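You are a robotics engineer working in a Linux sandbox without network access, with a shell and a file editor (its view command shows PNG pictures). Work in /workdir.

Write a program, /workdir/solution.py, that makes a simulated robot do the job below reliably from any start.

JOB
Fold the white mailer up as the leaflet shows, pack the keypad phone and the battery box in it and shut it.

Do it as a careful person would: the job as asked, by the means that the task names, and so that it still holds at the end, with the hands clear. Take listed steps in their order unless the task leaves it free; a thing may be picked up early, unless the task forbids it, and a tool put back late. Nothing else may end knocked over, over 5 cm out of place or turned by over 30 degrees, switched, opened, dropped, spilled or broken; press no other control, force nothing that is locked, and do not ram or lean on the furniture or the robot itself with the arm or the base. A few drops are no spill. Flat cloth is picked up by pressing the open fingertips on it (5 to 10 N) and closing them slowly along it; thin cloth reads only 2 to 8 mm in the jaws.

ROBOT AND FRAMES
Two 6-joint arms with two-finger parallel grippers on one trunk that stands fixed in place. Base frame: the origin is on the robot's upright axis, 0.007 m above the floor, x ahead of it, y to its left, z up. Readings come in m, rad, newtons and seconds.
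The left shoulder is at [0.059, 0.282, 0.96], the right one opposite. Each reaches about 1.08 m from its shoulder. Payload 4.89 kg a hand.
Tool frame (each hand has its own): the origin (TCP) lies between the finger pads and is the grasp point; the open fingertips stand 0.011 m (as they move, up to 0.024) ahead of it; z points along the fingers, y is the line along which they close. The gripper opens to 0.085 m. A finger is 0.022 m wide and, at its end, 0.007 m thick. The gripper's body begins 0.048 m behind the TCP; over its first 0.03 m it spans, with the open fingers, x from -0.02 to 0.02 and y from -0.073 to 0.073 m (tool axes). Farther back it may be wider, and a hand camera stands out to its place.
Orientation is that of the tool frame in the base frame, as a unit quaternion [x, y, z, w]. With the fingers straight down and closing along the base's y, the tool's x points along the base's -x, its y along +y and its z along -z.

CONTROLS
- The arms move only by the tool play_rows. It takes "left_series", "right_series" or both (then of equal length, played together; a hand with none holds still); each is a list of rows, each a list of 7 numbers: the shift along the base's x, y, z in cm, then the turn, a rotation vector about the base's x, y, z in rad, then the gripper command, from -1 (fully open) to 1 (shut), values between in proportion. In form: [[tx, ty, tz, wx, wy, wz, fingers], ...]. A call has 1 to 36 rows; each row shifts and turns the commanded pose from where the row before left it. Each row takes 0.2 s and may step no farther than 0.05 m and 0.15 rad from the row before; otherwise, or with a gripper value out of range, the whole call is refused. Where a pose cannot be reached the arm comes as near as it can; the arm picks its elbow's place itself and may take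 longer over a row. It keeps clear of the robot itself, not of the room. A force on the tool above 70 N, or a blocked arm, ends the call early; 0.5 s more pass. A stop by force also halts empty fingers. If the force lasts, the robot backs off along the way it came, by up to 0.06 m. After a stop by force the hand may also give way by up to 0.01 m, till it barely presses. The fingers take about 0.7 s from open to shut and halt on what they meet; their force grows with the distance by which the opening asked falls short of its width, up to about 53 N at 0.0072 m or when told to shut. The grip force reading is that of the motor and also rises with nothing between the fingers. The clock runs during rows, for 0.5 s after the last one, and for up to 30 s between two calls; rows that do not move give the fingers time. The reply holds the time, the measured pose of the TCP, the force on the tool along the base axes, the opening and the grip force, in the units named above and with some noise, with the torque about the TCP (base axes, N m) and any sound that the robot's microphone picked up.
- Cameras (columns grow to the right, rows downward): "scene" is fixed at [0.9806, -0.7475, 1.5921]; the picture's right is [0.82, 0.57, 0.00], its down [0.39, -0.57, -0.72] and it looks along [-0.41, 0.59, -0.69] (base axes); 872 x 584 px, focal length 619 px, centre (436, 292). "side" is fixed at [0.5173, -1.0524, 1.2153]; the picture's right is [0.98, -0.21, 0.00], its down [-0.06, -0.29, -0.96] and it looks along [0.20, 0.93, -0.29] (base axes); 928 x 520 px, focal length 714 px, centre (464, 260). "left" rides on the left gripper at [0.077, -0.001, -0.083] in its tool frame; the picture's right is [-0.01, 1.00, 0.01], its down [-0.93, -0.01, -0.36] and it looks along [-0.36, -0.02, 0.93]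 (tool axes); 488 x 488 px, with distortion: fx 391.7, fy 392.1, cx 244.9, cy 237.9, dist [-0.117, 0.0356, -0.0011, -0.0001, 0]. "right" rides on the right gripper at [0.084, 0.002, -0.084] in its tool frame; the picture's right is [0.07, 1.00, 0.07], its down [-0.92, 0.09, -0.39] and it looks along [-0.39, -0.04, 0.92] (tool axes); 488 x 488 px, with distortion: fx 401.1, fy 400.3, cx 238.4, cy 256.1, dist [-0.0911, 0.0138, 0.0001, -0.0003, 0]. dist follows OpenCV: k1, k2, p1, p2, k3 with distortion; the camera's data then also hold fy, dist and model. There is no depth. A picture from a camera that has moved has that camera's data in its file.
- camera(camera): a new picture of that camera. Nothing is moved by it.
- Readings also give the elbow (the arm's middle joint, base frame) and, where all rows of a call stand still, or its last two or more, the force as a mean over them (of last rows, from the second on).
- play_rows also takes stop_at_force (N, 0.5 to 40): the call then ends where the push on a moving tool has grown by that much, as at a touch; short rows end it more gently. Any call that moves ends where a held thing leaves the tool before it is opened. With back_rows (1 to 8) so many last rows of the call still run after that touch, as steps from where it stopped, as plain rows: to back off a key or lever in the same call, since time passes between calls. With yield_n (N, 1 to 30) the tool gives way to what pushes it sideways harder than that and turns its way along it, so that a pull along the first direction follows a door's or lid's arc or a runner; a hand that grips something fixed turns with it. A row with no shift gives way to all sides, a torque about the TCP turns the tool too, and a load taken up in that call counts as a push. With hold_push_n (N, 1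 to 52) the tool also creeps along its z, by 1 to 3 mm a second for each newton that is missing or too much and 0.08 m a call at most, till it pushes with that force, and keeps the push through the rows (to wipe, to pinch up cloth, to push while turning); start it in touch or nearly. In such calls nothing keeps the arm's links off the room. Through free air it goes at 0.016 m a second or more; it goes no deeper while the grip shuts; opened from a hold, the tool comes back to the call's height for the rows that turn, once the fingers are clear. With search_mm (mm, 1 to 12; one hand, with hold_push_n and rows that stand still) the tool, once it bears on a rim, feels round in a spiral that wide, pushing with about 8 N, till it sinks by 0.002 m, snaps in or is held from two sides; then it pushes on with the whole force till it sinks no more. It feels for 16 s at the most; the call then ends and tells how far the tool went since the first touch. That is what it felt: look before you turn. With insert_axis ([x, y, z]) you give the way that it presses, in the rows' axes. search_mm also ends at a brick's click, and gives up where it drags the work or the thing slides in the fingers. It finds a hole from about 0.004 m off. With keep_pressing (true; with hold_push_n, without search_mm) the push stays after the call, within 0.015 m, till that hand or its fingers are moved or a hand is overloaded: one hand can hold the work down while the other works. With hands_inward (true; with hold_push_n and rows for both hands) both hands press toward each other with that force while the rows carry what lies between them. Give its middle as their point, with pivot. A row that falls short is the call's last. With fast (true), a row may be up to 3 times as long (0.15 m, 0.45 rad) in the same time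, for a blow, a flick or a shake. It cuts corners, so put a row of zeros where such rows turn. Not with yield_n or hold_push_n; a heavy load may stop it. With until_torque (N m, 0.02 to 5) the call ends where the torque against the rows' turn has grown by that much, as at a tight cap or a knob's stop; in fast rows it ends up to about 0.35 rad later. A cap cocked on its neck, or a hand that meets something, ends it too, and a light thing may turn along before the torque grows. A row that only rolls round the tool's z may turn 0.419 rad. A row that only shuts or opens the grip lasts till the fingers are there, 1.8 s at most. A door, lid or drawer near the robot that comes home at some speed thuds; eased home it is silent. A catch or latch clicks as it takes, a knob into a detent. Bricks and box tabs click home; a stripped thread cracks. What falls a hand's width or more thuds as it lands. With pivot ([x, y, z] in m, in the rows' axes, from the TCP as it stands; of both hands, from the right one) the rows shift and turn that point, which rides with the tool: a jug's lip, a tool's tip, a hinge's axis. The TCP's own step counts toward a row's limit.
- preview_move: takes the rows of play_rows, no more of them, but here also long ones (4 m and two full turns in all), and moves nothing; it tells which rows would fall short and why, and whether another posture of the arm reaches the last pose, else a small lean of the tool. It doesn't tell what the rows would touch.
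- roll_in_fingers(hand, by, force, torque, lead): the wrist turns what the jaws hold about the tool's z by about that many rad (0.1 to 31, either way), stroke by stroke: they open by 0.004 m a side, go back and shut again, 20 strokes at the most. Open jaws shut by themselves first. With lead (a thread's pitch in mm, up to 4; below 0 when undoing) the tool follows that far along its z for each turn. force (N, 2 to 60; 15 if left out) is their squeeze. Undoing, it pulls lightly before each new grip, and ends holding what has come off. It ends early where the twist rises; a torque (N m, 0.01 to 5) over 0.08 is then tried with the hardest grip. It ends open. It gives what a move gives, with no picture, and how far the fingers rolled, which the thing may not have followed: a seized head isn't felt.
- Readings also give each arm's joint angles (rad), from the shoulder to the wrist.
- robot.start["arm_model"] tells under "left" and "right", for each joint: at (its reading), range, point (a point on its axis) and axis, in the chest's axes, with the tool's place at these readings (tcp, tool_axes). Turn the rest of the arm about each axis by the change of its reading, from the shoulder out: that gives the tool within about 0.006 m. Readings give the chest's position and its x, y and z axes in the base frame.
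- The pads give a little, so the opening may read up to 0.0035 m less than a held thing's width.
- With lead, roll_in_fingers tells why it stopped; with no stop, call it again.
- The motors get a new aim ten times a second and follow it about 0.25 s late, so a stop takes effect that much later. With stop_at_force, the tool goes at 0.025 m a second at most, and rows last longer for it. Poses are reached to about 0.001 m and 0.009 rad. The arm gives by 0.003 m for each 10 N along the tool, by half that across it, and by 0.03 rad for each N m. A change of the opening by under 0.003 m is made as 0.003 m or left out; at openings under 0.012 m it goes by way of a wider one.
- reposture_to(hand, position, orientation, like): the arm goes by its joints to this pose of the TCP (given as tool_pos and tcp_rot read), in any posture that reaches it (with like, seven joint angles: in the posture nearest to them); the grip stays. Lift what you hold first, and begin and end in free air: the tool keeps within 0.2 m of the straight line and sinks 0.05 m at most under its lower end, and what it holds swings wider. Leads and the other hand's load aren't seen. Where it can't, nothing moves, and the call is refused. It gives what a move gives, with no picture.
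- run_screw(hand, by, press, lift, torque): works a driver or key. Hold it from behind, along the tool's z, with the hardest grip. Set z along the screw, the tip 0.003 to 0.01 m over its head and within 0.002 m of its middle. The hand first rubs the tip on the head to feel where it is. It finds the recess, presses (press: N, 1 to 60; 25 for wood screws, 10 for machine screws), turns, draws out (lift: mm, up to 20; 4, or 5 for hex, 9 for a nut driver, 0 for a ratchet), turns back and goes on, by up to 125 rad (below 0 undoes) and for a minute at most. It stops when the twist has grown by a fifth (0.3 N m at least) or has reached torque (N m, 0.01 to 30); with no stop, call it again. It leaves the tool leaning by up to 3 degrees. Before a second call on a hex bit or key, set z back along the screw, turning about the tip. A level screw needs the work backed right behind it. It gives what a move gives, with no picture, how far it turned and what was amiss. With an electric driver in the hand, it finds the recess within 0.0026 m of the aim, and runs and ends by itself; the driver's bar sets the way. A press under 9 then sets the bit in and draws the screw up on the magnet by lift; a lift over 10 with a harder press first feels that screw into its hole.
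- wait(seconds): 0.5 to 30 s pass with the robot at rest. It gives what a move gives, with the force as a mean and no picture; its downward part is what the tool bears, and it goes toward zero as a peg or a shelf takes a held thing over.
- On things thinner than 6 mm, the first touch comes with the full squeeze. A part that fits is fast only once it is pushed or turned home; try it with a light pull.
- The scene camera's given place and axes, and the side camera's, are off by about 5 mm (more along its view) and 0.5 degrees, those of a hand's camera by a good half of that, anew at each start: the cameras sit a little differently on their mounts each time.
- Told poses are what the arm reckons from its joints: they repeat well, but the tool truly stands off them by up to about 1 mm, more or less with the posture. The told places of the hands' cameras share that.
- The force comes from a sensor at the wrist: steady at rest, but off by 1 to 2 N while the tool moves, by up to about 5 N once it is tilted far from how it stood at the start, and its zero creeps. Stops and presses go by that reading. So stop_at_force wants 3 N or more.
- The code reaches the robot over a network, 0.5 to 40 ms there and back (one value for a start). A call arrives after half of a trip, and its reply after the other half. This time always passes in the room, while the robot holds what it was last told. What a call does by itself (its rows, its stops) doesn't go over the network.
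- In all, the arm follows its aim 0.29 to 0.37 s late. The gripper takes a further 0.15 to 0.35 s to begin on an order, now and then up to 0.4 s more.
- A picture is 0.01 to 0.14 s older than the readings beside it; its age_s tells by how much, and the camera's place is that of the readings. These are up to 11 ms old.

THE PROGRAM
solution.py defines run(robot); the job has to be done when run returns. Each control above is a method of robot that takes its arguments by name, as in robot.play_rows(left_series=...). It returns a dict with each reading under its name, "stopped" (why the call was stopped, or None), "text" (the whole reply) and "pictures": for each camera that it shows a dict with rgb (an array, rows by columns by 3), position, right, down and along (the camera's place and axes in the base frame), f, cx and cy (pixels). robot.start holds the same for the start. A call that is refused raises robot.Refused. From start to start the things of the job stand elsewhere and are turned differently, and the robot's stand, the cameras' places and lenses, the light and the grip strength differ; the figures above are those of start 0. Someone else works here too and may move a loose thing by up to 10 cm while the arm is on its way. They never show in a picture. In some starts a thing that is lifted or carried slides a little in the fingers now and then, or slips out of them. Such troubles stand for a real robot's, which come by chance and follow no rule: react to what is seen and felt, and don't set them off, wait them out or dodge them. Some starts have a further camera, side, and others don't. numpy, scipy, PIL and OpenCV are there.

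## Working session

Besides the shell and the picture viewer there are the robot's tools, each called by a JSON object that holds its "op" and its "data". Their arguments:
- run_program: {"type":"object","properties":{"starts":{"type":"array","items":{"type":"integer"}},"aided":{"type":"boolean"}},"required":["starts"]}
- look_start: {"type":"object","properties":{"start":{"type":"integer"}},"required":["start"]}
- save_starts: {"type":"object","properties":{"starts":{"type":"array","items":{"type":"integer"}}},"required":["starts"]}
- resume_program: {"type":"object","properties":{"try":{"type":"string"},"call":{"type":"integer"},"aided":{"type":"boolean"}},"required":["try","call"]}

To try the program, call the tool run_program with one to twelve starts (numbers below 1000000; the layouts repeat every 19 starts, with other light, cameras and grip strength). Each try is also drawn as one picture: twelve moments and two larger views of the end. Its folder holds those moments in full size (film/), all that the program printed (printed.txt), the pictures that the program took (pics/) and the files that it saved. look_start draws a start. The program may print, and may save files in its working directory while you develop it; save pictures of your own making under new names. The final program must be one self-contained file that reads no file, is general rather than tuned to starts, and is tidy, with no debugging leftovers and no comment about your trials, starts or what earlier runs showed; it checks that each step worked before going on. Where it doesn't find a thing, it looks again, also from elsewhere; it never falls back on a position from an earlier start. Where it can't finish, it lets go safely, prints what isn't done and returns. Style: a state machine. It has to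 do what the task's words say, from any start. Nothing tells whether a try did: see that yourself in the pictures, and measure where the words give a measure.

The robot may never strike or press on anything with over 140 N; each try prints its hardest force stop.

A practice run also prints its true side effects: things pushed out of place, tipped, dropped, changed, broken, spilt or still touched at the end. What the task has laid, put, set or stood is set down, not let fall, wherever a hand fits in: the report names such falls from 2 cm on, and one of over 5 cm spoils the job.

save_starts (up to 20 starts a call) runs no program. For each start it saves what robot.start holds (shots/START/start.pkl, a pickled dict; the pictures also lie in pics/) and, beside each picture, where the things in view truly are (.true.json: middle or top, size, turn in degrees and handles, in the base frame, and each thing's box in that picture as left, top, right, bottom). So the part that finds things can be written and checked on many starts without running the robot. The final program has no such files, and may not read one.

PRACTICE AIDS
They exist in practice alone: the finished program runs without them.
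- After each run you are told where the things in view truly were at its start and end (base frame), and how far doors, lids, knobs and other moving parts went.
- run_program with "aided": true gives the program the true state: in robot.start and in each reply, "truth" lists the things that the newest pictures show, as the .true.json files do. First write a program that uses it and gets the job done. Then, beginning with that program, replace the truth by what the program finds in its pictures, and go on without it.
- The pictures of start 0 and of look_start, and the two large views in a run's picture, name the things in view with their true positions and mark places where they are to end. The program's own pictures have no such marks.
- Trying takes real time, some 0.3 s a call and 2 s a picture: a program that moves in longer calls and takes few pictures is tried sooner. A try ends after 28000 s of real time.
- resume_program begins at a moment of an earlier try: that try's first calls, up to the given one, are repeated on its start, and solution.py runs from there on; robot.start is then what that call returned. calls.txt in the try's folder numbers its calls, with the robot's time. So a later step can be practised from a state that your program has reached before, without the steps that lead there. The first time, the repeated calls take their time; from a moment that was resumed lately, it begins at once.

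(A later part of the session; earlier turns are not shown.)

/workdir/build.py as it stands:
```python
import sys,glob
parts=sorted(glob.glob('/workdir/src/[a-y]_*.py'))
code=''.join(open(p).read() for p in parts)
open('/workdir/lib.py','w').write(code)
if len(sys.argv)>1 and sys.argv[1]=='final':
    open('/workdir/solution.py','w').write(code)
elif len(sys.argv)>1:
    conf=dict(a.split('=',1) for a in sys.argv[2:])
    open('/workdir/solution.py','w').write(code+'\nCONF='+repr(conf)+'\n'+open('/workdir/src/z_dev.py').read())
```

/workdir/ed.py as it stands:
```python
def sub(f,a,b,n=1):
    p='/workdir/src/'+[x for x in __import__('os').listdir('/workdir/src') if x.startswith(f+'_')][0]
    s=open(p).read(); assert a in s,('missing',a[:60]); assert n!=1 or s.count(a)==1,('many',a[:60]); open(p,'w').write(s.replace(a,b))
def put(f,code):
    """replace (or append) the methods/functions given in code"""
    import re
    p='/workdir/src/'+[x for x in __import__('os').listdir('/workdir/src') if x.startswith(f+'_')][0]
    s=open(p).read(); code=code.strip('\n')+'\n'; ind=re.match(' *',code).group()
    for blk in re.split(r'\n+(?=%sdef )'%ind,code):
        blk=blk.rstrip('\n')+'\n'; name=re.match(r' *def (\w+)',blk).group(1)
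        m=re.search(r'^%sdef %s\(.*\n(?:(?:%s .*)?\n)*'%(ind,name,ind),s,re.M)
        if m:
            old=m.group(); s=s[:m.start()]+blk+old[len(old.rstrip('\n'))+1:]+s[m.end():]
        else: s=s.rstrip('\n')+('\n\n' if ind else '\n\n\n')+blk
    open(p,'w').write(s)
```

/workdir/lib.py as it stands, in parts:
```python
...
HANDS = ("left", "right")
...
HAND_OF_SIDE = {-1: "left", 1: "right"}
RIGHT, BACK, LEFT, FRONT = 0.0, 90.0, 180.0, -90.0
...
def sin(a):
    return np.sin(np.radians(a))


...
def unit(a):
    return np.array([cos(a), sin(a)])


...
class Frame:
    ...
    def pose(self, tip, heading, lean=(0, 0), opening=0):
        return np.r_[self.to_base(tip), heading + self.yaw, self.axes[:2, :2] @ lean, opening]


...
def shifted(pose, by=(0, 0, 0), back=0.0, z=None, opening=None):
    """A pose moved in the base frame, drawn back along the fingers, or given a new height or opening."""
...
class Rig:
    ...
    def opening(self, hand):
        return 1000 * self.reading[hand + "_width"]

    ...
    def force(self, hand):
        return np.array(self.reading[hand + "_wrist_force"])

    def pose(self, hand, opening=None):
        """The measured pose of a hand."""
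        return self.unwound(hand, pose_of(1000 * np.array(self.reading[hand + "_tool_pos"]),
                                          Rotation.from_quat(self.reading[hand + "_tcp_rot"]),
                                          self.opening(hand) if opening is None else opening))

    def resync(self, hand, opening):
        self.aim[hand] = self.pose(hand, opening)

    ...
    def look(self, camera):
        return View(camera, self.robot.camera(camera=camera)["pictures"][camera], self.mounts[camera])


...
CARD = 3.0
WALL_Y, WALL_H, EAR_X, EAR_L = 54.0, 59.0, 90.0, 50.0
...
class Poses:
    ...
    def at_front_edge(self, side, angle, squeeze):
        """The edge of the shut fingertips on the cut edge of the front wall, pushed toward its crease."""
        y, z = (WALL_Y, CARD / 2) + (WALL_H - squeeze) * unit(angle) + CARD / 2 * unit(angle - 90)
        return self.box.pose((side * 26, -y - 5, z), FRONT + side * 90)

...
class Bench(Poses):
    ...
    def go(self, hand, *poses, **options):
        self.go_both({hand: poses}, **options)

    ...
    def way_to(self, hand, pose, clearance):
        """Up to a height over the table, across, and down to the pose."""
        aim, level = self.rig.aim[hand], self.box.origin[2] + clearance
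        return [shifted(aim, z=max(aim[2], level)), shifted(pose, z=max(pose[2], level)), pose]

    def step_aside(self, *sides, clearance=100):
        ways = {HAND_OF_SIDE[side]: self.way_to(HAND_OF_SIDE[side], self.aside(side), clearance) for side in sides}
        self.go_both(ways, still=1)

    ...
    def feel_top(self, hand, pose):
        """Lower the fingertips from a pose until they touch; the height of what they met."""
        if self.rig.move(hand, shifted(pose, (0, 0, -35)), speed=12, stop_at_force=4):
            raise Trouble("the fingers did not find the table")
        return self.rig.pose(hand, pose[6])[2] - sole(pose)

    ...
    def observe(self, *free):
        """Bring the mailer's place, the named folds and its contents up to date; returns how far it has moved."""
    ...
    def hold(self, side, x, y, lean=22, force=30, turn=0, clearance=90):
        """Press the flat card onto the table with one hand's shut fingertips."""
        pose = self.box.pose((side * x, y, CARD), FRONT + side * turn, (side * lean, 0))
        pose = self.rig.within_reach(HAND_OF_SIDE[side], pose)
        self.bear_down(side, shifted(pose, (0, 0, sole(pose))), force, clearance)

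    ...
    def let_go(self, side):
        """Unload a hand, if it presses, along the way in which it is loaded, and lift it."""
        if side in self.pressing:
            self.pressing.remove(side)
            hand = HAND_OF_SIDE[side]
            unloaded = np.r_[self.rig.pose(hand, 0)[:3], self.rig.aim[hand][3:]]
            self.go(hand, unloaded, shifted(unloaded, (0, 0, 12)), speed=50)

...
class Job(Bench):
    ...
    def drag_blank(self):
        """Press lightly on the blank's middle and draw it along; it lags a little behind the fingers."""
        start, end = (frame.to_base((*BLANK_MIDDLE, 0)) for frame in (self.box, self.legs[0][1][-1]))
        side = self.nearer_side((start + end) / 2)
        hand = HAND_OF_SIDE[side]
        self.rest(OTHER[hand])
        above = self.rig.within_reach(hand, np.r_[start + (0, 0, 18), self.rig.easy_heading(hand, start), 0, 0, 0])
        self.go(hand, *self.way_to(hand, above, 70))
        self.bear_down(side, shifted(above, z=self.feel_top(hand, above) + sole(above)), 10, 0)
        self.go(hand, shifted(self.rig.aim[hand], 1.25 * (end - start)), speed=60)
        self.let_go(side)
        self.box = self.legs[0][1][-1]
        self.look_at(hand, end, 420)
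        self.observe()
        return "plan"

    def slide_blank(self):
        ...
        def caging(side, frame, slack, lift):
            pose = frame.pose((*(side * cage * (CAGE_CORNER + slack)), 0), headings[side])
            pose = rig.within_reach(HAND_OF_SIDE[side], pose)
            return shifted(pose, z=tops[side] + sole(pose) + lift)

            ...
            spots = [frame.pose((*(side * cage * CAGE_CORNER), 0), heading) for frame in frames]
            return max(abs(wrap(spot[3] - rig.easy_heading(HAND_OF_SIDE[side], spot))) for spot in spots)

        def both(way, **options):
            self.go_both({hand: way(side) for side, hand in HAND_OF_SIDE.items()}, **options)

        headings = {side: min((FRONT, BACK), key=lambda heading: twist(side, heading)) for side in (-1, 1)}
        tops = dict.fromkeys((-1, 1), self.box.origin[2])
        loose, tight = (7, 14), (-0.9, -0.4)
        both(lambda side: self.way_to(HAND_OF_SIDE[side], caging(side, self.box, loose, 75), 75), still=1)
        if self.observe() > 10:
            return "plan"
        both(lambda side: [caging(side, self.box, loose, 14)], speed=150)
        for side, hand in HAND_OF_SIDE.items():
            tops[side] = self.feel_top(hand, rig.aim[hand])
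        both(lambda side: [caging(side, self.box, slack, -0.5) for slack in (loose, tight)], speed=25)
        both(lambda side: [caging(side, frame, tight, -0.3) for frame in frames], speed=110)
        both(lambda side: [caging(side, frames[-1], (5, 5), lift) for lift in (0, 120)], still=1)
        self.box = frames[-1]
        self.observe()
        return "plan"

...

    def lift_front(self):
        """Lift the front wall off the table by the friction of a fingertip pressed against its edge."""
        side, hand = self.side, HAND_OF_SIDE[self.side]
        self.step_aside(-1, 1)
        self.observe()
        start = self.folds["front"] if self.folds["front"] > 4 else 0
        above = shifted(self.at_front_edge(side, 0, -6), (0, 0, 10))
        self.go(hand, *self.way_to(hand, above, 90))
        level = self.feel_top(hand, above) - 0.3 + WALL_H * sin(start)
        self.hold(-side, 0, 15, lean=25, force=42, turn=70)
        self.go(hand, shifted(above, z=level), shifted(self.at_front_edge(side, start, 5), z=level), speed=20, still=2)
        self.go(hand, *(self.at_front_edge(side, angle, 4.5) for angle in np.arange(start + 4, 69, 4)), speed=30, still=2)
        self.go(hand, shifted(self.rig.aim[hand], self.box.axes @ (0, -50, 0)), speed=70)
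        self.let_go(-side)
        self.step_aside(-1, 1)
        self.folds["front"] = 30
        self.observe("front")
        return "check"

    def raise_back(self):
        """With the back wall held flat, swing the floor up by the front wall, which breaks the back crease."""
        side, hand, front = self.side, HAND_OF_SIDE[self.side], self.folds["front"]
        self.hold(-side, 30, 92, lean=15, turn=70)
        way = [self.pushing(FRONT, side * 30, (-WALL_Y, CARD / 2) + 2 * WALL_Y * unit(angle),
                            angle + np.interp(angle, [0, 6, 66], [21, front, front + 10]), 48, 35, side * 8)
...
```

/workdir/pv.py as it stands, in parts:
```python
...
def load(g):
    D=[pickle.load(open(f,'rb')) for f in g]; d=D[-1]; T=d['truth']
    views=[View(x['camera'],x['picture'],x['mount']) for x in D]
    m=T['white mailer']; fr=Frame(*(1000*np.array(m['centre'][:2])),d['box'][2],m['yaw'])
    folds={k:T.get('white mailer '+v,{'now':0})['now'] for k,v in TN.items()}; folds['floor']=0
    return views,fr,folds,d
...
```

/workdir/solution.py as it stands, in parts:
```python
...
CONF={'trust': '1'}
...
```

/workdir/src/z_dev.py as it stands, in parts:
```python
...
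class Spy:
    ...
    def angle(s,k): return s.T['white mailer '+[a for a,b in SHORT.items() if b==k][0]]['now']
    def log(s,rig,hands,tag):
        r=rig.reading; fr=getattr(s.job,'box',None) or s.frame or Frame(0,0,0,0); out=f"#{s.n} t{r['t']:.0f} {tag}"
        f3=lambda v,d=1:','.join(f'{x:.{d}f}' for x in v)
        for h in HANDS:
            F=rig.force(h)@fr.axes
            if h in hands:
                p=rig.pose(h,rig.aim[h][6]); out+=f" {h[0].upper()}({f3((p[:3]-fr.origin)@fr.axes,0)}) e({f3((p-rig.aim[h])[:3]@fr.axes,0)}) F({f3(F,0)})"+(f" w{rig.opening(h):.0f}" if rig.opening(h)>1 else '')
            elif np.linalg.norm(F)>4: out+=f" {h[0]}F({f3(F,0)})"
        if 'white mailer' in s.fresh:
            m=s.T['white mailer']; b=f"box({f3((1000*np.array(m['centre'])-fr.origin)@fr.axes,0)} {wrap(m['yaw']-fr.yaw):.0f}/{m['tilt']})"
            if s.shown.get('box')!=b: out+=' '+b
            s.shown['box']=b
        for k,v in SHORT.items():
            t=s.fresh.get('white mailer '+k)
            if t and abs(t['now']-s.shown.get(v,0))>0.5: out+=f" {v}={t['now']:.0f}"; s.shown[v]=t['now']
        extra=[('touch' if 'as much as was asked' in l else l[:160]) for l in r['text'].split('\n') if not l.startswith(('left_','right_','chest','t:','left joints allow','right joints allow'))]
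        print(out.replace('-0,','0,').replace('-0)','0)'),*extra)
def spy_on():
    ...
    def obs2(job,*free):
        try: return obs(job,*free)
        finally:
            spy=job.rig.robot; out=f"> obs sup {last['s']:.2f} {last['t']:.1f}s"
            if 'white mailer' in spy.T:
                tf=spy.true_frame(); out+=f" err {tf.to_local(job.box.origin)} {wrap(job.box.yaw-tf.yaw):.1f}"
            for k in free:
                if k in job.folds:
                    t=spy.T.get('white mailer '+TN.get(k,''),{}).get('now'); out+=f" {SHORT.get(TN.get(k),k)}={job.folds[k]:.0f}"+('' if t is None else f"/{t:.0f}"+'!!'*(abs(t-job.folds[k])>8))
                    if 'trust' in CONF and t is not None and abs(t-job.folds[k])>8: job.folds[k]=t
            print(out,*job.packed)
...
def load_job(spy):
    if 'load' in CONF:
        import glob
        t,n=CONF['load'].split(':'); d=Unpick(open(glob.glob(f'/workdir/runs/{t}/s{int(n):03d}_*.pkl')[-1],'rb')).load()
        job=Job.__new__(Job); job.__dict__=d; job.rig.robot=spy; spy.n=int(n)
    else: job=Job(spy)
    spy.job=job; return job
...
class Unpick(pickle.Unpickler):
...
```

```bash
cd /workdir && for r in 047_start3 047_start5; do echo "### $r"; sed 's/stops so far: [0-9]*, the hardest at [0-9]* N//' runs/$r/log.txt | grep -B7 -A0 'stopped in row' | grep -v '^slide_blank\|feel_top\|obs' | cut -c1-230; grep '> plan' runs/$r/log.txt; done; ls runs/047_start4 | head -30; sed -n 26,29p runs/047_start4/calls.txt | cut -c1-600
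```

```text
### 047_start3
== slide_blank 49
#50 t88 slide_blank L(-151,-81,75) e(1,0,0) F(0,1,0) R(151,82,75) e(-1,1,0) F(0,0,0) box(1,3,2 0/0)
#55 t91 slide_blank L(-152,-80,14) e(0,0,0) F(0,1,1) R(151,81,14) e(-1,1,0) F(0,0,0)
#58 t96 slide_blank L(-146,-68,1) e(-2,-2,1) F(-6,-3,2) R(146,67,1) e(2,1,1) F(7,3,5) box(0,3,2 -1/0)
#59 t98 slide_blank L(-118,-110,2) e(0,0,0) F(0,0,1) R(119,108,2) e(0,0,0) F(1,0,0) box(0,0,2 18/0) lfe=1  stopped in row 6 (right hand): the force on the tool passed its limit at 131 N (the readings are from after the stop); the 
--
== slide_blank 79
#80 t139 slide_blank L(-152,-80,74) e(0,0,-1) F(0,0,0) R(152,81,75) e(0,0,0) F(1,0,0) 
#85 t141 slide_blank L(-152,-81,14) e(0,0,0) F(0,1,0) R(153,81,14) e(1,0,0) F(0,-1,0) box(2,2,3 0/0) 
#88 t147 slide_blank L(-146,-68,1) e(-2,-2,1) F(-6,-3,3) R(146,67,1) e(2,1,1) F(6,3,3) box(0,2,3 -1/0) 
#89 t148 slide_blank L(-139,-81,1) e(0,0,0) F(0,1,1) R(141,78,2) e(0,0,0) F(0,-1,0) box(2,-1,3 5/0)  stopped in row 4 (right hand): the force on the tool passed its limit at 70 N (the readings are from after the stop); the command
--
== slide_blank 109
#110 t188 slide_blank L(-152,-80,75) e(0,0,0) F(0,1,0) R(152,80,75) e(0,0,0) F(0,0,0) 
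#115 t190 slide_blank L(-152,-80,14) e(0,1,0) F(0,1,0) R(152,81,14) e(0,0,0) F(0,0,0) box(2,3,2 -0/0) 
#118 t196 slide_blank L(-147,-67,1) e(-3,-1,1) F(-6,-4,3) R(146,67,1) e(2,1,1) F(8,6,6) box(-1,2,2 -1/0) 
#119 t198 slide_blank L(-16,-168,1) e(0,0,0) F(0,0,0) R(130,119,1) e(0,0,0) F(1,0,0) box(56,-24,2 39/0)  stopped in row 11 (right hand): the force on the tool passed its limit at 70 N (the readings are from after the stop); the co
> plan [ 553.  -413.7  742.6] 114 ('battery box',) ['c25', 'c19', 'd7'] [513. -74.] -74
> plan [ 553.  -413.7  742.6] 114 () ['c25', 'c19', 'd6'] [513. -94.] -74
> plan [ 512.7 -150.2  742.6] -179 () ['c19', 'd6'] [513. -90.] -74
> plan [ 512.4 -146.5  742.4] -161 () ['c23', 'd2'] [512. -87.] -71
> plan [ 512.2 -142.8  742.7] -156 () ['c18', 'd4'] [512. -83.] -74
> plan [ 452.5 -139.7  743.5] -118 () ['c12', 'd4'] [512. -80.] -73
> plan [ 492.  -116.9  743.5] -73 () ['d4'] [512. -77.] -73
> plan [513.5 -79.3 743.5] -72 () [] [513. -79.] -72
### 047_start5
== slide_blank 78
#79 t129 slide_blank L(-152,-81,75) e(0,0,0) F(1,0,-1) R(151,79,76) e(-1,-2,1) F(0,-1,0) box(1,4,4 0/0)
#84 t132 slide_blank L(-152,-80,14) e(0,1,0) F(0,1,-1) R(152,79,15) e(0,-1,1) F(0,0,1)
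#87 t137 slide_blank L(-147,-68,4) e(-3,-2,1) F(-6,-4,2) R(147,67,2) e(3,1,1) F(6,6,4) box(0,4,4 -1/0)
#88 t139 slide_blank L(-115,-114,5) e(0,0,0) F(-1,0,0) R(115,112,3) e(0,0,0) F(0,2,1) box(1,-1,4 20/0) lfe=1  stopped in row 6 (right hand): the force on the tool passed its limit at 72 N (the readings are from after the stop); th
--
== slide_blank 108
#109 t181 slide_blank L(-152,-80,75) e(0,0,0) F(0,-1,0) R(152,81,75) e(0,0,0) F(0,0,0) 
#114 t183 slide_blank L(-152,-80,15) e(0,1,1) F(0,0,0) R(152,81,15) e(0,0,1) F(-1,-1,0) box(3,5,4 -0/0) 
#117 t189 slide_blank L(-147,-68,3) e(-3,-2,0) F(-8,-4,0) R(146,68,2) e(2,2,0) F(6,6,4) box(0,3,4 -1/0) 
#118 t190 slide_blank L(-129,-98,4) e(0,0,0) F(0,0,0) R(130,94,2) e(0,0,0) F(-1,0,0) box(2,-1,4 13/0)  stopped in row 5 (right hand): the force on the tool passed its limit at 71 N (the readings are from after the stop); the comma
--
== slide_blank 138
#139 t232 slide_blank L(-152,-81,75) e(0,0,0) F(0,0,0) R(152,81,76) e(0,0,1) F(-1,0,0) 
#144 t234 slide_blank L(-153,-81,14) e(-1,-1,0) F(0,0,0) R(151,80,14) e(-1,0,0) F(0,-1,0) box(4,4,4 0/0) 
#147 t240 slide_blank L(-148,-68,3) e(-3,-2,1) F(-7,-6,2) R(146,68,2) e(2,2,1) F(8,7,3) box(-1,2,4 -2/0) 
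#148 t241 slide_blank L(-140,-81,3) e(0,0,0) F(1,-1,2) R(142,77,2) e(0,0,0) F(-1,0,0) box(2,-2,4 4/0)  stopped in row 4 (right hand): the force on the tool passed its limit at 70 N (the readings are from after the stop); the comma
--
== slide_blank 168
#169 t283 slide_blank L(-152,-80,76) e(0,0,1) F(0,0,0) R(152,81,75) e(0,0,0) F(0,0,0) 
#174 t285 slide_blank L(-152,-80,14) e(0,0,0) F(0,0,0) R(152,81,14) e(0,0,0) F(0,0,0) box(4,4,4 -0/0) 
#177 t291 slide_blank L(-147,-69,3) e(-3,-3,1) F(-8,-6,2) R(146,68,2) e(2,2,0) F(8,6,4) box(0,2,4 -1/0) 
#178 t293 slide_blank L(-120,-78,3) e(0,0,0) F(-2,-1,0) R(144,109,2) e(0,0,0) F(1,2,0) box(11,18,4 10/0)  stopped in row 6 (right hand): the force on the tool passed its limit at 70 N (the readings are from after the stop); the co
> plan [ 594.8 -536.7  727.6] 132 ('phone',) ['d4', 'c21', 'c26', 'd4'] [ 615. -137.] -78
> plan [ 594.8 -536.7  727.6] 132 () ['d4', 'c21', 'c26', 'd4'] [ 615. -137.] -78
> plan [ 597.5 -480.6  727.6] 132 () ['d2', 'c20', 'c23', 'd4'] [ 598. -141.] -78
> plan [ 598.2 -464.5  727.6] 132 () ['c22', 'c24', 'd3'] [ 618. -144.] -71
> plan [ 578.4 -180.5  727.6] 177 () ['c25', 'd4'] [ 598. -141.] -78
> plan [ 578.9 -174.5  728.4] -163 () ['c22', 'd4'] [ 619. -135.] -73
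> plan [ 578.8 -168.7  728.3] -151 () ['c17', 'd7'] [ 619. -129.] -76
> plan [ 578.4 -162.9  728.2] -147 () ['c20', 'd3'] [ 618. -143.] -72
> plan [ 580.8 -178.1  728.8] -137 () ['c20', 'd3'] [ 601. -138.] -77
> plan [ 602.6 -172.6  728.8] -77 () ['d2'] [ 603. -153.] -77
> plan [ 603.3 -157.   728.8] -77 () [] [ 603. -157.] -77
calls.txt
film
film.png
log.txt
pics
printed.txt
s017_plan.pkl
s017_slide_blank.pkl
s027_recover.pkl
s030_survey.pkl
s047_plan.pkl
s047_slide_blank.pkl
s062_plan.pkl
s062_slide_blank.pkl
s072_recover.pkl
s075_survey.pkl
s092_measure.pkl
s092_plan.pkl
s111_lift_front.pkl
solution.py
v001_scene.pk
v002_side.pk
v005_left.pk
v008_right.pk
v010_scene.pk
v011_side.pk
v014_left.pk
v017_right.pk
v019_left.pk
v020_right.pk
26 45.9 s play_rows
27 47.7 s play_rows
28 49.9 s play_rows
29 52.0 s play_rows
```

```bash
cd /workdir && for r in 047_start3 047_start0 047_start5 047_start14; do echo "### $r"; sed 's/stops so far: [0-9]*, the hardest at [0-9]* N//' runs/$r/log.txt | sed -n '/== lift_front/,$p' | sed -n 3,11p | cut -c1-200; done;  for r in 047_start0 047_start14; do grep 'slide_blank\|> plan' runs/$r/log.txt | cut -c1-200; done
```

```text
### 047_start3
> obs sup 0.92 0.9s err [-0.8 -0.1] -0.1
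#193 t318 lift_front L(-27,-124,10) e(-1,0,0) F(1,0,1) 
#194 t319 feel_top L(-26,-124,0) e(0,0,0) F(1,0,1)  touch
#195 t323 bear_down R(0,14,42) e(0,-1,0) F(-2,-2,0) 
#196 t325 bear_down R(0,15,7) e(0,0,20) F(-4,-15,52) 
#197 t326 bear_down R(0,15,7) e(0,3,20) F(-4,-6,50) 
#198 t328 lift_front L(-26,-115,3) e(0,-2,3) F(1,-4,8) rF(-4,-5,50) 
#199 t333 lift_front L(-27,-80,52) e(-1,1,0) F(1,0,0) rF(-4,-6,51) 
#200 t334 lift_front L(-27,-130,51) e(-1,0,0) F(1,0,0) rF(-4,-5,50) 
### 047_start0
> obs sup 0.95 0.9s err [-0.9 -0.7] -0.4
#74 t126 lift_front R(27,-123,10) e(1,1,0) F(0,1,0)
#75 t128 feel_top R(27,-123,0) e(1,1,0) F(0,1,1) touch
#76 t131 bear_down L(0,15,42) e(0,0,0) F(1,0,2)
#77 t134 bear_down L(0,15,7) e(0,0,20) F(1,-11,50)
#78 t134 bear_down L(0,15,7) e(0,4,20) F(2,-4,49)
#79 t136 lift_front lF(2,-4,48) R(27,-117,0) e(1,-4,0) F(1,-11,1)
#80 t141 lift_front lF(2,-4,48) R(27,-83,54) e(1,-2,2) F(1,-7,6) F=65
#81 t143 lift_front lF(2,-4,49) R(26,-129,52) e(0,1,0) F(0,0,0) F=30
### 047_start5
> obs sup 0.90 0.9s err [-0.4  0. ] 0.4
#252 t419 lift_front L(-28,-125,10) e(-2,-1,0) F(1,0,0) box(0,0,1 -0/0) 
#253 t421 feel_top L(-27,-124,0) e(-1,0,0) F(0,0,0)  touch
#254 t424 bear_down R(-1,15,42) e(-1,0,0) F(-1,1,-1) 
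#255 t427 bear_down R(0,16,6) e(0,1,19) F(-4,-13,48) 
#256 t428 bear_down R(0,15,6) e(1,4,19) F(-3,-2,46) 
#257 t430 lift_front L(-28,-118,0) e(-2,-5,0) F(1,-9,0) rF(-3,-1,46) 
#258 t434 lift_front L(-28,-83,54) e(-2,-3,2) F(-1,-7,5) rF(-3,-1,46) F=64 
#259 t435 lift_front L(-29,-132,51) e(-3,-1,0) F(1,1,0) rF(-3,-1,46) F=30 
### 047_start14
> obs sup 0.94 0.8s err [-0.7 -0.2] 0.3
#75 t129 lift_front L(-25,-124,10) e(1,0,0) F(0,0,0)
#76 t131 feel_top L(-25,-124,0) e(1,0,0) F(0,0,0) touch
#77 t134 bear_down R(0,15,42) e(0,0,0) F(1,0,2)
#78 t137 bear_down R(0,15,7) e(0,0,20) F(6,-11,47)
#79 t138 bear_down R(0,15,7) e(-1,3,20) F(0,-4,45)
#80 t139 lift_front L(-26,-118,0) e(0,-5,0) F(-2,-11,4) rF(0,-3,44)
#81 t144 lift_front L(-26,-83,53) e(0,-3,2) F(-1,-7,5) rF(0,-3,44) F=64
#82 t145 lift_front L(-26,-131,52) e(0,-1,0) F(0,0,0) rF(0,-3,44) F=30
> plan [676.   84.5 734.5] -141 ('battery box',) ['c10'] [616.  84.] -96
> plan [676.   84.5 734.5] -141 () ['c10'] [616.  84.] -96
== slide_blank 34
#35 t66 slide_blank L(-152,-81,75) e(0,0,0) F(0,0,0) R(152,80,75) e(0,0,0) F(0,0,1)
#40 t68 slide_blank L(-152,-80,14) e(0,0,0) F(0,0,1) R(152,80,14) e(0,0,0) F(0,0,0) box(-2,0,-1 -0/0)
#43 t74 slide_blank L(-146,-67,-1) e(-2,-1,1) F(-4,-2,0) R(145,68,-2) e(1,1,0) F(4,5,4) box(0,1,-1 -0/0)
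#44 t77 slide_blank L(-9,-187,-2) e(-1,-1,0) F(-2,-3,2) R(101,113,-2) e(-1,2,1) F(0,5,2) box(46,-37,-1 45/0)
#45 t79 slide_blank L(-9,-195,119) e(0,0,0) F(1,-1,0) R(102,119,118) e(0,0,0) F(0,0,0) box(46,-37,-1 46/0)
> plan [615.3  82.6 734.5] -96 () [] [615.  83.] -96
> plan [ 657.2 -273.4  732.2] -19 ('phone',) ['c31'] [537. -13.] -101
> plan [ 657.2 -273.4  732.2] -19 () ['c31'] [537. -13.] -101
== slide_blank 35
#36 t67 slide_blank L(-153,80,75) e(-1,-1,0) F(0,0,0) R(152,-81,75) e(0,0,0) F(0,0,1)
#41 t69 slide_blank L(-152,80,15) e(0,-1,1) F(0,0,0) R(152,-81,14) e(0,0,0) F(0,0,1) box(-2,-1,2 -0/0)
#44 t75 slide_blank L(-146,67,1) e(-2,1,1) F(-6,6,5) R(147,-68,1) e(3,-2,1) F(6,-4,2) box(1,-1,2 1/0)
#45 t82 slide_blank L(-151,358,1) e(0,1,0) F(1,3,0) R(-245,52,1) e(-1,-2,1) F(-1,-5,2) box(-198,205,2 -83/0)
#46 t84 slide_blank L(-147,363,121) e(0,0,0) F(0,0,0) R(-249,47,120) e(0,0,0) F(0,0,0)
> plan [537.4 -14.5 732.2] -102 () [] [537. -15.] -102
```

```bash
cd /workdir && for r in runs/04[1-4]*; do echo "### $r"; sed -n '/== lift_front/,/== raise/p' $r/log.txt | cut -c1-170 | head -24; done; cat exp.py | head -30
```

```text
### runs/041_start6
== lift_front
#30 t51 bear_down L(15,15,41) e(0,0,-1) F(-1,0,0) box(0,0,1 -0/0)
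#31 t53 bear_down L(15,16,6) e(0,1,21) F(0,-14,52)
#32 t54 bear_down L(15,16,6) e(-1,5,21) F(1,-4,50)
#33 t59 lift_front lF(1,-3,50) R(34,-124,11) e(0,0,1) F(-1,0,0)
#34 t60 feel_top lF(0,-2,6) R(33,-124,-1) e(-1,0,0) F(0,0,1) box(-1,0,1 -0/0) touch
#35 t62 lift_front lF(-1,-2,5) R(34,-123,-1) e(0,1,0) F(-1,-1,2)
#36 t63 lift_front lF(-1,-2,5) R(34,-118,-1) e(0,0,0) F(1,-3,2) box(-1,1,1 -0/0)
#37 t64 lift_front R(34,-117,-1) e(0,-1,0) F(0,-4,3) box(0,2,1 1/0)
#38 t66 lift_front R(34,-115,-1) e(0,-1,0) F(1,-4,3) box(-1,3,1 1/0)
#39 t67 lift_front R(34,-113,-1) e(0,0,0) F(1,-3,3) box(0,5,1 1/0)
#40 t70 lift_front R(34,-112,11) e(0,0,0) F(0,1,0) F=1
#41 t72 lift_front R(34,-107,27) e(0,0,0) F(0,0,-1)
#42 t74 lift_front R(34,-95,41) e(0,0,-1) F(0,0,0)
#43 t76 lift_front R(34,-74,54) e(0,0,0) F(0,0,-1)
#44 t78 lift_front R(34,-135,43) e(0,0,0) F(0,0,0)
#45 t79 let_go L(14,17,28) e(0,0,-1) F(0,0,-1)
0.6525198938992043 27.757905226679572
real 99 16:31:36
### runs/041_start9
== lift_front
#30 t51 bear_down R(4,-6,101) e(0,0,0) F(1,-3,1) box(0,-1,2 0/0) right hand out of reach, approached as far as the arm can: row 14 (row 14: the arm would meet the other a
go_both:727 < go:723 < bear_down:942 < hold:773 < lift_front:1264 < advance:974 < run:1354 Trouble('a hand did not get through: out of reach')
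real 56 16:30:52
### runs/042_start6
== lift_front
#30 t47 lift_front L(-230,-59,150) e(0,1,0) F(0,0,1) R(229,-60,150) e(-1,0,0) F(0,0,0) box(0,0,1 -0/0)
#31 t49 lift_front R(26,-124,11) e(0,0,1) F(0,0,-1)
#32 t51 feel_top R(26,-124,-1) e(0,0,0) F(0,0,0) touch
#33 t54 bear_down L(0,15,42) e(0,0,0) F(-1,0,0)
#34 t56 bear_down L(0,15,6) e(0,0,21) F(0,-14,52)
#35 t57 bear_down L(0,15,7) e(0,4,21) F(0,-3,50)
#36 t59 lift_front lF(0,-3,50) R(26,-124,-1) e(0,0,0) F(0,0,0)
#37 t61 lift_front lF(0,-3,50) R(26,-119,-1) e(0,-1,0) F(-1,-3,1)
#38 t62 lift_front lF(0,-3,50) R(26,-118,-1) e(0,-2,0) F(0,-6,2)
#39 t63 lift_front lF(0,-2,50) R(26,-118,-1) e(0,-4,0) F(1,-11,3)
#40 t65 lift_front lF(0,-2,50) R(26,-117,-1) e(0,-4,0) F(2,-14,3)
#41 t66 lift_front lF(1,-2,50) R(26,-116,10) e(0,-4,-1) F(0,-12,-2) F=10
#42 t68 lift_front lF(0,-2,50) R(26,-110,27) e(0,-4,-1) F(1,-11,1) F=28
#43 t70 lift_front lF(0,-2,50) R(26,-98,43) e(0,-3,1) F(2,-9,4) F=48
#44 t72 lift_front lF(0,-2,50) R(26,-75,56) e(0,-1,2) F(2,-6,8) F=74
#45 t74 lift_front lF(0,-2,50) R(25,-134,43) e(-1,1,-1) F(0,0,0) F=35
#46 t75 let_go L(0,11,8) e(0,0,0) F(-1,0,0) box(0,-3,1 1/0)
0.7851458885941645 34.47778882437864
real 46 16:33:41
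### runs/043_start6
== lift_front
#30 t47 lift_front L(-230,-59,150) e(0,1,0) F(0,0,1) R(230,-60,150) e(0,0,0) F(0,0,0) box(0,0,1 -0/0)
#31 t49 lift_front R(25,-124,10) e(-1,0,0) F(0,-1,-1)
#32 t51 feel_top R(26,-124,-1) e(0,0,0) F(0,0,0) touch
#33 t54 bear_down L(0,15,42) e(0,0,-1) F(-1,0,0)
#34 t56 bear_down L(0,15,7) e(0,0,19) F(0,-13,50)
#35 t57 bear_down L(0,15,7) e(0,4,19) F(2,-4,48)
#36 t59 lift_front lF(2,-3,47) R(26,-118,0) e(0,-5,1) F(2,-11,2)
#37 t63 lift_front lF(2,-3,48) R(25,-83,53) e(-1,-2,1) F(1,-7,5) F=64
#38 t66 lift_front lF(2,-4,48) R(26,-130,51) e(0,0,0) F(0,0,0) F=30
#39 t67 let_go L(0,15,18) e(0,0,-1) F(-1,0,0)
0.7957559681697612 29.1176860415283
== raise_back
### runs/044_start6
def experiment(spy):
    j=load_job(spy); side=j.side; hand=HAND_OF_SIDE[side]; rig=j.rig; spy.n=128
    rig.reading=spy.start; rig.aim['left']=rig.unwound(hand,j.astride_side(side,83,0))
    P=lambda z,w:shifted(j.astride_side(side,90,0),z=j.box.origin[2]+z,opening=w)
    for z in (24,18,14,10,6,2,-2):
        rig.move(hand,P(z,6),speed=30,still=1); print(rig.reading['left_grasp_force'],rig.opening(hand))
    rig.look(hand)
    rig.move(hand,P(12,6),still=1)
    rig.move(hand,shifted(rig.aim[hand],opening=30),still=3)
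    rig.move(hand,shifted(rig.aim[hand],(0,0,70)),j.aside(side));rig.look('scene')
    save_job(spy,j)
```

```bash
cd /workdir && cat > /tmp/e.py <<'E'
from ed import *
sub('z',"'!!'*(abs(t-job.folds[k])>8)","'!!'*bool(abs(t-job.folds[k])>8)")
sub('z',"'right joints allow'))","'right joints allow','stops so far'))")
sub('z',"""        t,n=CONF['load'].split(':'); d=Unpick(open(glob.glob(f'/workdir/runs/{t}/s{int(n):03d}_*.pkl')[-1],'rb')).load()
""","""        import os
        def get(x):
            t,n=x.split(':'); return Unpick(open(max(glob.glob(f'/workdir/runs/{t}/s{int(n):03d}_*.pkl'),key=os.path.getmtime),'rb')).load(),n
        d,n=min(map(get,CONF['load'].split(',')),key=lambda g:abs(g[0]['rig'].reading['t']-spy.start['t']))
""")
sub('h',"""        both(lambda side: [caging(side, self.box, slack, -0.5) for slack in (loose, tight)], speed=25)
        both(lambda side: [caging(side, frame, tight, -0.3) for frame in frames], speed=110)
        both(lambda side: [caging(side, frames[-1], (5, 5), lift) for lift in (0, 120)], still=1)
""","""
        # Fingertips that rub on the table judder, so they ride just above it.
        both(lambda side: [caging(side, self.box, slack, 0.8) for slack in (loose, tight)], speed=25)
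        both(lambda side: [caging(side, frame, tight, 0.8) for frame in frames], speed=50)
        both(lambda side: [caging(side, frames[-1], (5, 5), lift) for lift in (1, 120)], still=1)
""")
sub('h',"loose, tight = (7, 14), (-0.9, -0.4)","loose, tight = (7, 14), (0.8, 0.6)")
E
python3 /tmp/e.py
cat > exp.py <<'E'
def experiment(spy):
    self=load_job(spy); side=self.side; hand=HAND_OF_SIDE[side]; rig=self.rig
    def show(tag):
        p=rig.pose(hand,0); print('   ',tag,np.round((p[:3]-self.box.origin)@self.box.axes,2).tolist(),'lean',np.round(p[4:6]@self.box.axes[:2,:2],2).tolist(),'F',(rig.force(hand)@self.box.axes).round(1),'T',(np.array(rig.reading[hand+'_torque'])@self.box.axes).round(3).tolist(),rig.opening(hand))
    self.step_aside(-1, 1)
    above = shifted(self.at_front_edge(side, 0, -6), (0, 0, 10))
    self.go(hand, *self.way_to(hand, above, 90))
    level = self.feel_top(hand, above); show('felt')
    self.hold(-side, 0, 15, lean=25, force=42, turn=70)
    global QUIET; QUIET=1
    for dz in (1,.5,0,-.5,-1,-2):
        self.go(hand, shifted(above, z=level+dz), speed=20, still=2); show(f'dz{dz}')
    for dz in (-.3,-1.5):
        self.go(hand, shifted(above, z=level+dz), speed=20, still=2)
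        for sq in (-1,1,3,5,7):
            self.go(hand, shifted(self.at_front_edge(side, 0, sq), z=level+dz), speed=8, still=2); show(f'dz{dz} sq{sq}')
        rig.look(hand)
E
python3 build.py dev exp=exp.py load=047_start3:187,047_start4:111
```

```text
(no output)
```

{"op": "resume_program", "data": {"try": "047_start3", "call": 187, "aided": true}}

```text
start 3: the program ran to its end; ended at 350 s after 26 calls; force stops 3, the hardest at 131 N; side effects: mailer is still touched; mailer front is still touched; picture: runs/048_start3/film.png
truly, at the start (base frame, m): white mailer middle [0.553, -0.416, 0.745], turned 114.0 degrees; keypad phone middle [0.547, -0.746, 0.752], turned -49.0 degrees; white mailer inside top [0.55, -0.418, 0.747], turned 114.0 degrees; battery box middle [0.386, -0.04, 0.753], turned -178.0 degrees; white mailer right inner wall middle [0.478, -0.244, 0.745], turned to 0.0 degrees (shut 90.0, open 0.0); white mailer right front ear middle [0.583, -0.279, 0.745], turned to -0.0 degrees (shut 90.0, open 0.0); white mailer right wall top middle [0.491, -0.273, 0.745], turned to 0.0 degrees (shut 90.0, open 0.0); light switch rocker middle [0.945, -0.063, 1.196], turned to 7.0 degrees (shut -7.0, open 7.0); white mailer right outer wall middle [0.504, -0.303, 0.745], turned to -0.0 degrees (shut 90.0, open 0.0)
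truly, at the end (base frame, m): white mailer middle [0.514, -0.083, 0.745], turned -72.0 degrees; keypad phone middle [0.547, -0.746, 0.752], turned -49.0 degrees; white mailer inside top [0.518, -0.081, 0.747], turned -72.0 degrees; battery box middle [0.83, 0.022, 0.753], turned 112.0 degrees; white mailer front wall middle [0.435, -0.108, 0.745], turned to -0.0 degrees (shut 90.0, open 0.0); white mailer back wall middle [0.593, -0.057, 0.745], turned to 0.0 degrees (shut 90.0, open 0.0); white mailer left front ear middle [0.401, 0.0, 0.745], turned to 0.8 degrees (shut 90.0, open 0.0); white mailer right outer wall middle [0.551, -0.2, 0.745], turned to 0.0 degrees (shut 90.0, open 0.0); white mailer right back ear middle [0.627, -0.166, 0.745], turned to 0.1 degrees (shut 90.0, open 0.0); white mailer left outer wall middle [0.476, 0.034, 0.745], turned to 0.0 degrees (shut 90.0, open 0.0); white mailer left back ear middle [0.557, 0.051, 0.745], turned to 0.3 degrees (shut 90.0, open 0.0); white mailer right front ear middle [0.47, -0.216, 0.745], turned to 0.5 degrees (shut 90.0, open 0.0); white mailer right wall top middle [0.561, -0.231, 0.745], turned to -0.0 degrees (shut 90.0, open 0.0); white mailer lid middle [0.671, -0.032, 0.745], turned to 0.0 degrees (shut 90.0, open 0.0); white mailer left wall top middle [0.466, 0.066, 0.745], turned to 0.0 degrees (shut 90.0, open 0.0); white mailer right lid wing middle [0.704, -0.13, 0.745], turned to 0.2 degrees (shut 90.0, open 0.0)
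truly, parts that move: white mailer right inner wall turns from 90 (shut) to 0 (open) degrees: 0 at the start, 0 to 0.1 on the way, 0 at the end; white mailer right front ear turns from 90 (shut) to 0 (open) degrees: -0 at the start, -0 to 0.5 on the way, 0.5 at the end; white mailer right wall top turns from 90 (shut) to 0 (open) degrees: 0 at the start, 0 to 0.1 on the way, -0 at the end; light switch rocker turns from -7 (shut) to 7 (open) degrees: 7 at the start, 7 to 7 on the way, 7 at the end; white mailer right outer wall turns from 90 (shut) to 0 (open) degrees: -0 at the start, -0 to 0.1 on the way, 0 at the end; white mailer right lid wing turns from 90 (shut) to 0 (open) degrees: 0 at the start, 0 to 0.2 on the way, 0.2 at the end; white mailer lid turns from 90 (shut) to 0 (open) degrees: -0 at the start, -0 to 0.1 on the way, 0 at the end; white mailer tuck flap turns from 90 (shut) to 0 (open) degrees: -0 at the start, -0 to -0 on the way, 0 at the end
```

```bash
cd /workdir && ./lg | cut -c1-200
```

```text
/workdir/runs/048_start3
begin 17:40:46
#188 t312 step_aside L(-181,-70,201) e(-1,0,1) F(2,1,2) R(180,-70,200) e(0,0,0) F(-3,-2,0) box(1,0,2 0/0) lfe=1
#189 t316 experiment L(-27,-125,10) e(-1,-1,0) F(0,0,1)
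#190 t318 feel_top L(-27,-124,0) e(-1,0,0) F(1,0,1) touch
    felt [-26.72, -124.48, 0.2] lean [0.03, 0.16] F [0.9 0.2 0.8] T [-0.03, 0.104, 0.02] 0.0
#191 t321 bear_down R(0,15,42) e(0,0,0) F(-1,-1,0)
#192 t324 bear_down R(0,15,7) e(0,0,20) F(-4,-14,53)
#193 t324 bear_down R(0,15,7) e(1,4,20) F(-2,-4,50)
    dz1 [-27.85, -124.5, 1.2] lean [-0.07, 0.09] F [0.8 0.2 0.5] T [-0.024, 0.123, 0.01] 0.0
    dz0.5 [-27.75, -124.53, 1.2] lean [-0.07, 0.09] F [0.7 0.3 0.4] T [-0.049, 0.11, 0.01] 0.0
    dz0 [-27.41, -124.43, 0.8] lean [-0.07, 0.09] F [0.8 0.7 0.6] T [-0.102, 0.106, 0.02] 0.0
    dz-0.5 [-27.53, -124.81, 0.3] lean [-0.07, 0.09] F [-0.1 -0.2  2.6] T [-0.071, 0.138, 0.03] 0.0
    dz-1 [-27.53, -124.81, 0.3] lean [-0.07, 0.09] F [-1.3 -0.6  5.1] T [-0.1, 0.179, 0.03] 0.0
    dz-2 [-27.5, -124.72, 0.3] lean [-0.07, 0.09] F [-2.  -1.   7.6] T [-0.113, 0.204, 0.04] 0.0
    dz-0.3 sq-1 [-26.86, -119.46, 0.2] lean [-0.07, 0.09] F [ 0.5 -0.9  2. ] T [-0.036, 0.117, 0.04] 0.0
    dz-0.3 sq1 [-26.86, -118.73, 0.2] lean [0.05, 0.32] F [ 0.1 -3.5  2.5] T [-0.099, 0.116, 0.03] 0.0
    dz-0.3 sq3 [-27.0, -117.91, 0.5] lean [0.08, 0.48] F [ 1.1 -7.7  3. ] T [-0.172, 0.118, 0.03] 0.0
    dz-0.3 sq5 [-26.96, -117.61, 0.5] lean [0.03, 0.73] F [  1.9 -11.4   3.5] T [-0.251, 0.133, 0.02] 0.0
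    dz-0.3 sq7 [-26.98, -116.86, 0.2] lean [-0.01, 0.99] F [  0.7 -16.2   4.5] T [-0.368, 0.129, 0.01] 0.0
    dz-1.5 sq-1 [-26.84, -119.61, -0.1] lean [0.03, 0.16] F [ 0.3 -2.4  4.2] T [-0.075, 0.224, 0.02] 0.0
    dz-1.5 sq1 [-26.71, -118.39, 0.1] lean [-0.02, 0.41] F [ 0.9 -5.7  4.9] T [-0.135, 0.169, 0.02] 0.0
    dz-1.5 sq3 [-26.69, -118.04, 0.1] lean [0.01, 0.57] F [ 0.5 -8.2  5.6] T [-0.195, 0.146, 0.02] 0.0
    dz-1.5 sq5 [-26.86, -117.64, 0.2] lean [0.03, 0.73] F [  1.3 -12.3   6.2] T [-0.258, 0.146, 0.02] 0.0
    dz-1.5 sq7 [-26.86, -116.8, 0.3] lean [-0.01, 0.99] F [ -0.1 -16.4   6.9] T [-0.374, 0.11, 0.01] 0.0
real 55 17:41:41
```

```bash
cd /workdir && python3 - <<'E'
s=open('exp.py').read()
s=s[:s.index("    for dz in (1,.5")]+"""    for dz,sp in ((-.3,20),(-.3,20),(.5,20),(1,20),(-1,20),(-1,10),(.5,10),(-2,20),(-.3,20)):
        self.go(hand, shifted(above, z=level+dz), speed=20)
        self.go(hand, shifted(self.at_front_edge(side, 0, 6), z=level+dz), speed=sp, still=2); show(f'dz{dz} sp{sp}')
    dz=-1
    self.go(hand, shifted(above, z=level+dz), speed=20)
    self.go(hand, shifted(self.at_front_edge(side, 0, 7), z=level+dz), speed=10, still=2); show('go')
    for a in range(8,70,8):
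        self.go(hand, *(self.at_front_edge(side, angle, 6.5) for angle in (a-4,a)), speed=30); show(f"a{a} F={spy.angle('F')}")
    self.go(hand, shifted(self.rig.aim[hand], self.box.axes @ (0, -50, 0)), speed=70)
    QUIET=0
    self.let_go(-side)
"""
open('exp.py','w').write(s)
E
```

```text
(no output)
```

{"op": "resume_program", "data": {"try": "047_start3", "call": 187, "aided": true}}

```text
start 3: the program ran to its end; ended at 367 s after 36 calls; force stops 0; side effects: the hand isn't clear of mailer; picture: runs/049_start3/film.png
truly, at the start (base frame, m): white mailer middle [0.553, -0.416, 0.745], turned 114.0 degrees; keypad phone middle [0.547, -0.746, 0.752], turned -49.0 degrees; white mailer inside top [0.55, -0.418, 0.747], turned 114.0 degrees; battery box middle [0.386, -0.04, 0.753], turned -178.0 degrees; white mailer right inner wall middle [0.478, -0.244, 0.745], turned to 0.0 degrees (shut 90.0, open 0.0); white mailer right front ear middle [0.583, -0.279, 0.745], turned to -0.0 degrees (shut 90.0, open 0.0); white mailer right wall top middle [0.491, -0.273, 0.745], turned to 0.0 degrees (shut 90.0, open 0.0); light switch rocker middle [0.945, -0.063, 1.196], turned to 7.0 degrees (shut -7.0, open 7.0); white mailer right outer wall middle [0.504, -0.303, 0.745], turned to -0.0 degrees (shut 90.0, open 0.0)
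truly, at the end (base frame, m): white mailer middle [0.514, -0.083, 0.745], turned -72.0 degrees; keypad phone middle [0.547, -0.746, 0.752], turned -49.0 degrees; white mailer inside top [0.518, -0.081, 0.747], turned -72.0 degrees; battery box middle [0.83, 0.022, 0.753], turned 112.0 degrees; white mailer back wall middle [0.594, -0.057, 0.745], turned to 0.0 degrees (shut 90.0, open 0.0); white mailer front wall middle [0.438, -0.107, 0.758], turned to 26.0 degrees (shut 90.0, open 0.0); white mailer left front ear middle [0.404, 0.001, 0.758], turned to 0.8 degrees (shut 90.0, open 0.0); white mailer right outer wall middle [0.552, -0.2, 0.745], turned to 0.0 degrees (shut 90.0, open 0.0); white mailer right back ear middle [0.627, -0.166, 0.745], turned to 0.1 degrees (shut 90.0, open 0.0); white mailer left outer wall middle [0.477, 0.035, 0.745], turned to 0.0 degrees (shut 90.0, open 0.0); white mailer right front ear middle [0.473, -0.215, 0.758], turned to 0.5 degrees (shut 90.0, open 0.0); white mailer left back ear middle [0.558, 0.051, 0.745], turned to 0.3 degrees (shut 90.0, open 0.0); white mailer right wall top middle [0.562, -0.231, 0.745], turned to -0.0 degrees (shut 90.0, open 0.0); white mailer lid middle [0.672, -0.032, 0.745], turned to -0.0 degrees (shut 90.0, open 0.0); white mailer left wall top middle [0.467, 0.066, 0.745], turned to 0.0 degrees (shut 90.0, open 0.0); white mailer right lid wing middle [0.704, -0.131, 0.745], turned to 0.2 degrees (shut 90.0, open 0.0)
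truly, parts that move: white mailer right inner wall turns from 90 (shut) to 0 (open) degrees: 0 at the start, 0 to 0 on the way, 0 at the end; white mailer right front ear turns from 90 (shut) to 0 (open) degrees: -0 at the start, -0 to 0.5 on the way, 0.5 at the end; white mailer right wall top turns from 90 (shut) to 0 (open) degrees: 0 at the start, 0 to 0 on the way, -0 at the end; light switch rocker turns from -7 (shut) to 7 (open) degrees: 7 at the start, 7 to 7 on the way, 7 at the end; white mailer right outer wall turns from 90 (shut) to 0 (open) degrees: -0 at the start, -0 to -0 on the way, 0 at the end; white mailer left inner wall turns from 90 (shut) to 0 (open) degrees: 0 at the start, 0 to 0 on the way, 0 at the end; white mailer left front ear turns from 90 (shut) to 0 (open) degrees: 0.8 at the start, 0.8 to 0.8 on the way, 0.8 at the end; white mailer left wall top turns from 90 (shut) to 0 (open) degrees: 0 at the start, 0 to 0 on the way, 0 at the end
```

```bash
cd /workdir && ./lg | cut -c1-200 | tail -24
```

```text
    felt [-26.66, -124.12, 0.2] lean [0.04, -0.25] F [0.7 0.2 0.8] T [-0.03, 0.104, 0.03] 0.0
#191 t321 bear_down R(0,14,42) e(0,-1,0) F(-2,-1,0)
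#192 t324 bear_down R(0,15,7) e(0,0,20) F(-4,-14,53)
#193 t324 bear_down R(0,15,7) e(1,3,20) F(-4,-5,51)
    dz-0.3 sp20 [-27.37, -117.13, 0.2] lean [0.1, 0.64] F [ -0.5 -13.4   3.9] T [-0.245, 0.089, 0.02] 0.0
    dz-0.3 sp20 [-27.28, -117.3, 0.3] lean [0.03, 0.73] F [  1.2 -13.9   3.9] T [-0.255, 0.219, 0.01] 0.0
    dz0.5 sp20 [-27.14, -117.16, 0.5] lean [0.01, 0.57] F [  2.9 -12.6   0.4] T [-0.273, 0.098, 0.01] 0.0
    dz1 sp20 [-26.57, -113.85, 2.6] lean [0.0, 0.0] F [ 1.  -3.1  4.7] T [-0.017, 0.11, 0.01] 0.0
    dz-1 sp20 [-27.52, -117.36, 0.2] lean [0.01, 0.57] F [ -0.8 -11.8   6.6] T [-0.214, 0.153, 0.01] 0.0
    dz-1 sp10 [-27.17, -117.58, 0.0] lean [0.01, 0.57] F [ -0.9 -11.8   6.3] T [-0.238, 0.108, 0.01] 0.0
    dz0.5 sp10 [-27.65, -117.42, 0.6] lean [0.01, 0.57] F [  2.4 -10.4   0.2] T [-0.188, 0.165, 0.0] 0.0
    dz-2 sp20 [-27.48, -117.51, 0.1] lean [-0.02, 0.41] F [  1.2 -11.    6.2] T [-0.214, 0.216, -0.01] 0.0
    dz-0.3 sp20 [-28.02, -117.62, 0.0] lean [0.01, 0.57] F [ -0.8 -11.    4.2] T [-0.21, 0.099, 0.01] 0.0
    go [-27.55, -117.32, 0.2] lean [0.08, 0.48] F [ -1.4 -12.    6.3] T [-0.232, 0.064, 0.01] 0.0
    a8 F=5.8 [-27.49, -116.81, 6.0] lean [0.08, 0.48] F [  3.8 -10.2  -0.3] T [-0.248, 0.143, -0.02] 0.0
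    a16 F=12.5 [-27.6, -115.65, 12.8] lean [0.01, 0.57] F [  3.5 -10.5  -1.9] T [-0.331, 0.148, -0.03] 0.0
    a24 F=20.0 [-27.69, -113.63, 20.2] lean [0.01, 0.57] F [ 3.9 -9.9 -1. ] T [-0.324, 0.104, -0.01] 0.0
    a32 F=26.9 [-27.73, -110.4, 26.6] lean [0.1, 0.64] F [  1.  -11.8   1.4] T [-0.285, 0.028, 0.0] 0.0
    a40 F=35.3 [-27.69, -106.0, 33.7] lean [0.1, 0.64] F [  0.6 -11.6   2.7] T [-0.226, 0.146, 0.0] 0.0
    a48 F=43.6 [-27.73, -100.63, 40.5] lean [-0.02, 0.41] F [  1.3 -11.    4.9] T [-0.178, 0.099, -0.05] 0.0
    a56 F=50.7 [-27.54, -95.37, 45.0] lean [0.08, 0.48] F [  0.4 -10.7   7.4] T [-0.258, 0.177, -0.01] 0.0
    a64 F=59.0 [-27.9, -88.51, 50.1] lean [0.14, 0.39] F [-1.4 -9.3  8.7] T [-0.261, 0.136, 0.0] 0.0
#223 t367 let_go R(0,15,19) e(0,0,0) F(-2,-2,-1) F=26
real 83 17:44:13
```

```bash
cd /workdir && cat > /tmp/e.py <<'E'
from ed import *
sub('z',"job.rig.robot=spy; spy.n=int(n)\n","""job.rig.robot=spy; spy.n=int(CONF.get('n',n))
        if abs(job.rig.reading['t']-spy.start['t'])>3:
            job.rig.reading=spy.start
            for h in HANDS: job.rig.resync(h,job.rig.opening(h))
""")
put('f','''
    def at_front_edge(self, side, angle, squeeze, drop):
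        """The shut fingers against the cut edge of the front wall, pushed toward its crease.

        Their tips reach below the edge by the drop; higher up the fingers are thicker.
        """
        y, z = (WALL_Y, CARD / 2) + (WALL_H - squeeze) * unit(angle) + CARD / 2 * unit(angle - 90)
        return self.box.pose((side * 26, -y - (11 if drop > 4 else 5), z - drop), FRONT + side * 90)
''')
put('h','''
    def lift_front(self):
        """Lift the front wall off the table by the friction of a fingertip pressed against its edge."""
        side, hand = self.side, HAND_OF_SIDE[self.side]
        self.step_aside(-1, 1)
        self.observe()
        start = max(self.folds["front"], 0)

        def at(angle, squeeze):
            return self.at_front_edge(side, angle, squeeze, WALL_H * sin(start))

        above = shifted(at(start, -6), (0, 0, 10))
        self.go(hand, *self.way_to(hand, above, 90))
        level = self.feel_top(hand, above) - 1.2
        self.hold(-side, 0, 15, lean=25, force=44, turn=70)
        self.go(hand, shifted(above, z=level), shifted(at(start, 6.5), z=level), speed=14, still=2)
        self.go(hand, *(at(angle, 6.5) for angle in np.arange(start + 4, 73, 4)), speed=30, still=2)
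        self.go(hand, shifted(self.rig.aim[hand], self.box.axes @ (0, -50, 0)), speed=70)
        self.let_go(-side)
        self.step_aside(-1, 1)
        self.folds["front"] = 30
        self.observe("front")
        return "check"
''')
sub('h',"1.25 * (end - start)), speed=60)","1.25 * (end - start)), speed=40)")
E
python3 /tmp/e.py
python3 build.py dev trust=1 load=047_start4:111 n=126 state=recover until=fold_front
```

```text
(no output)
```

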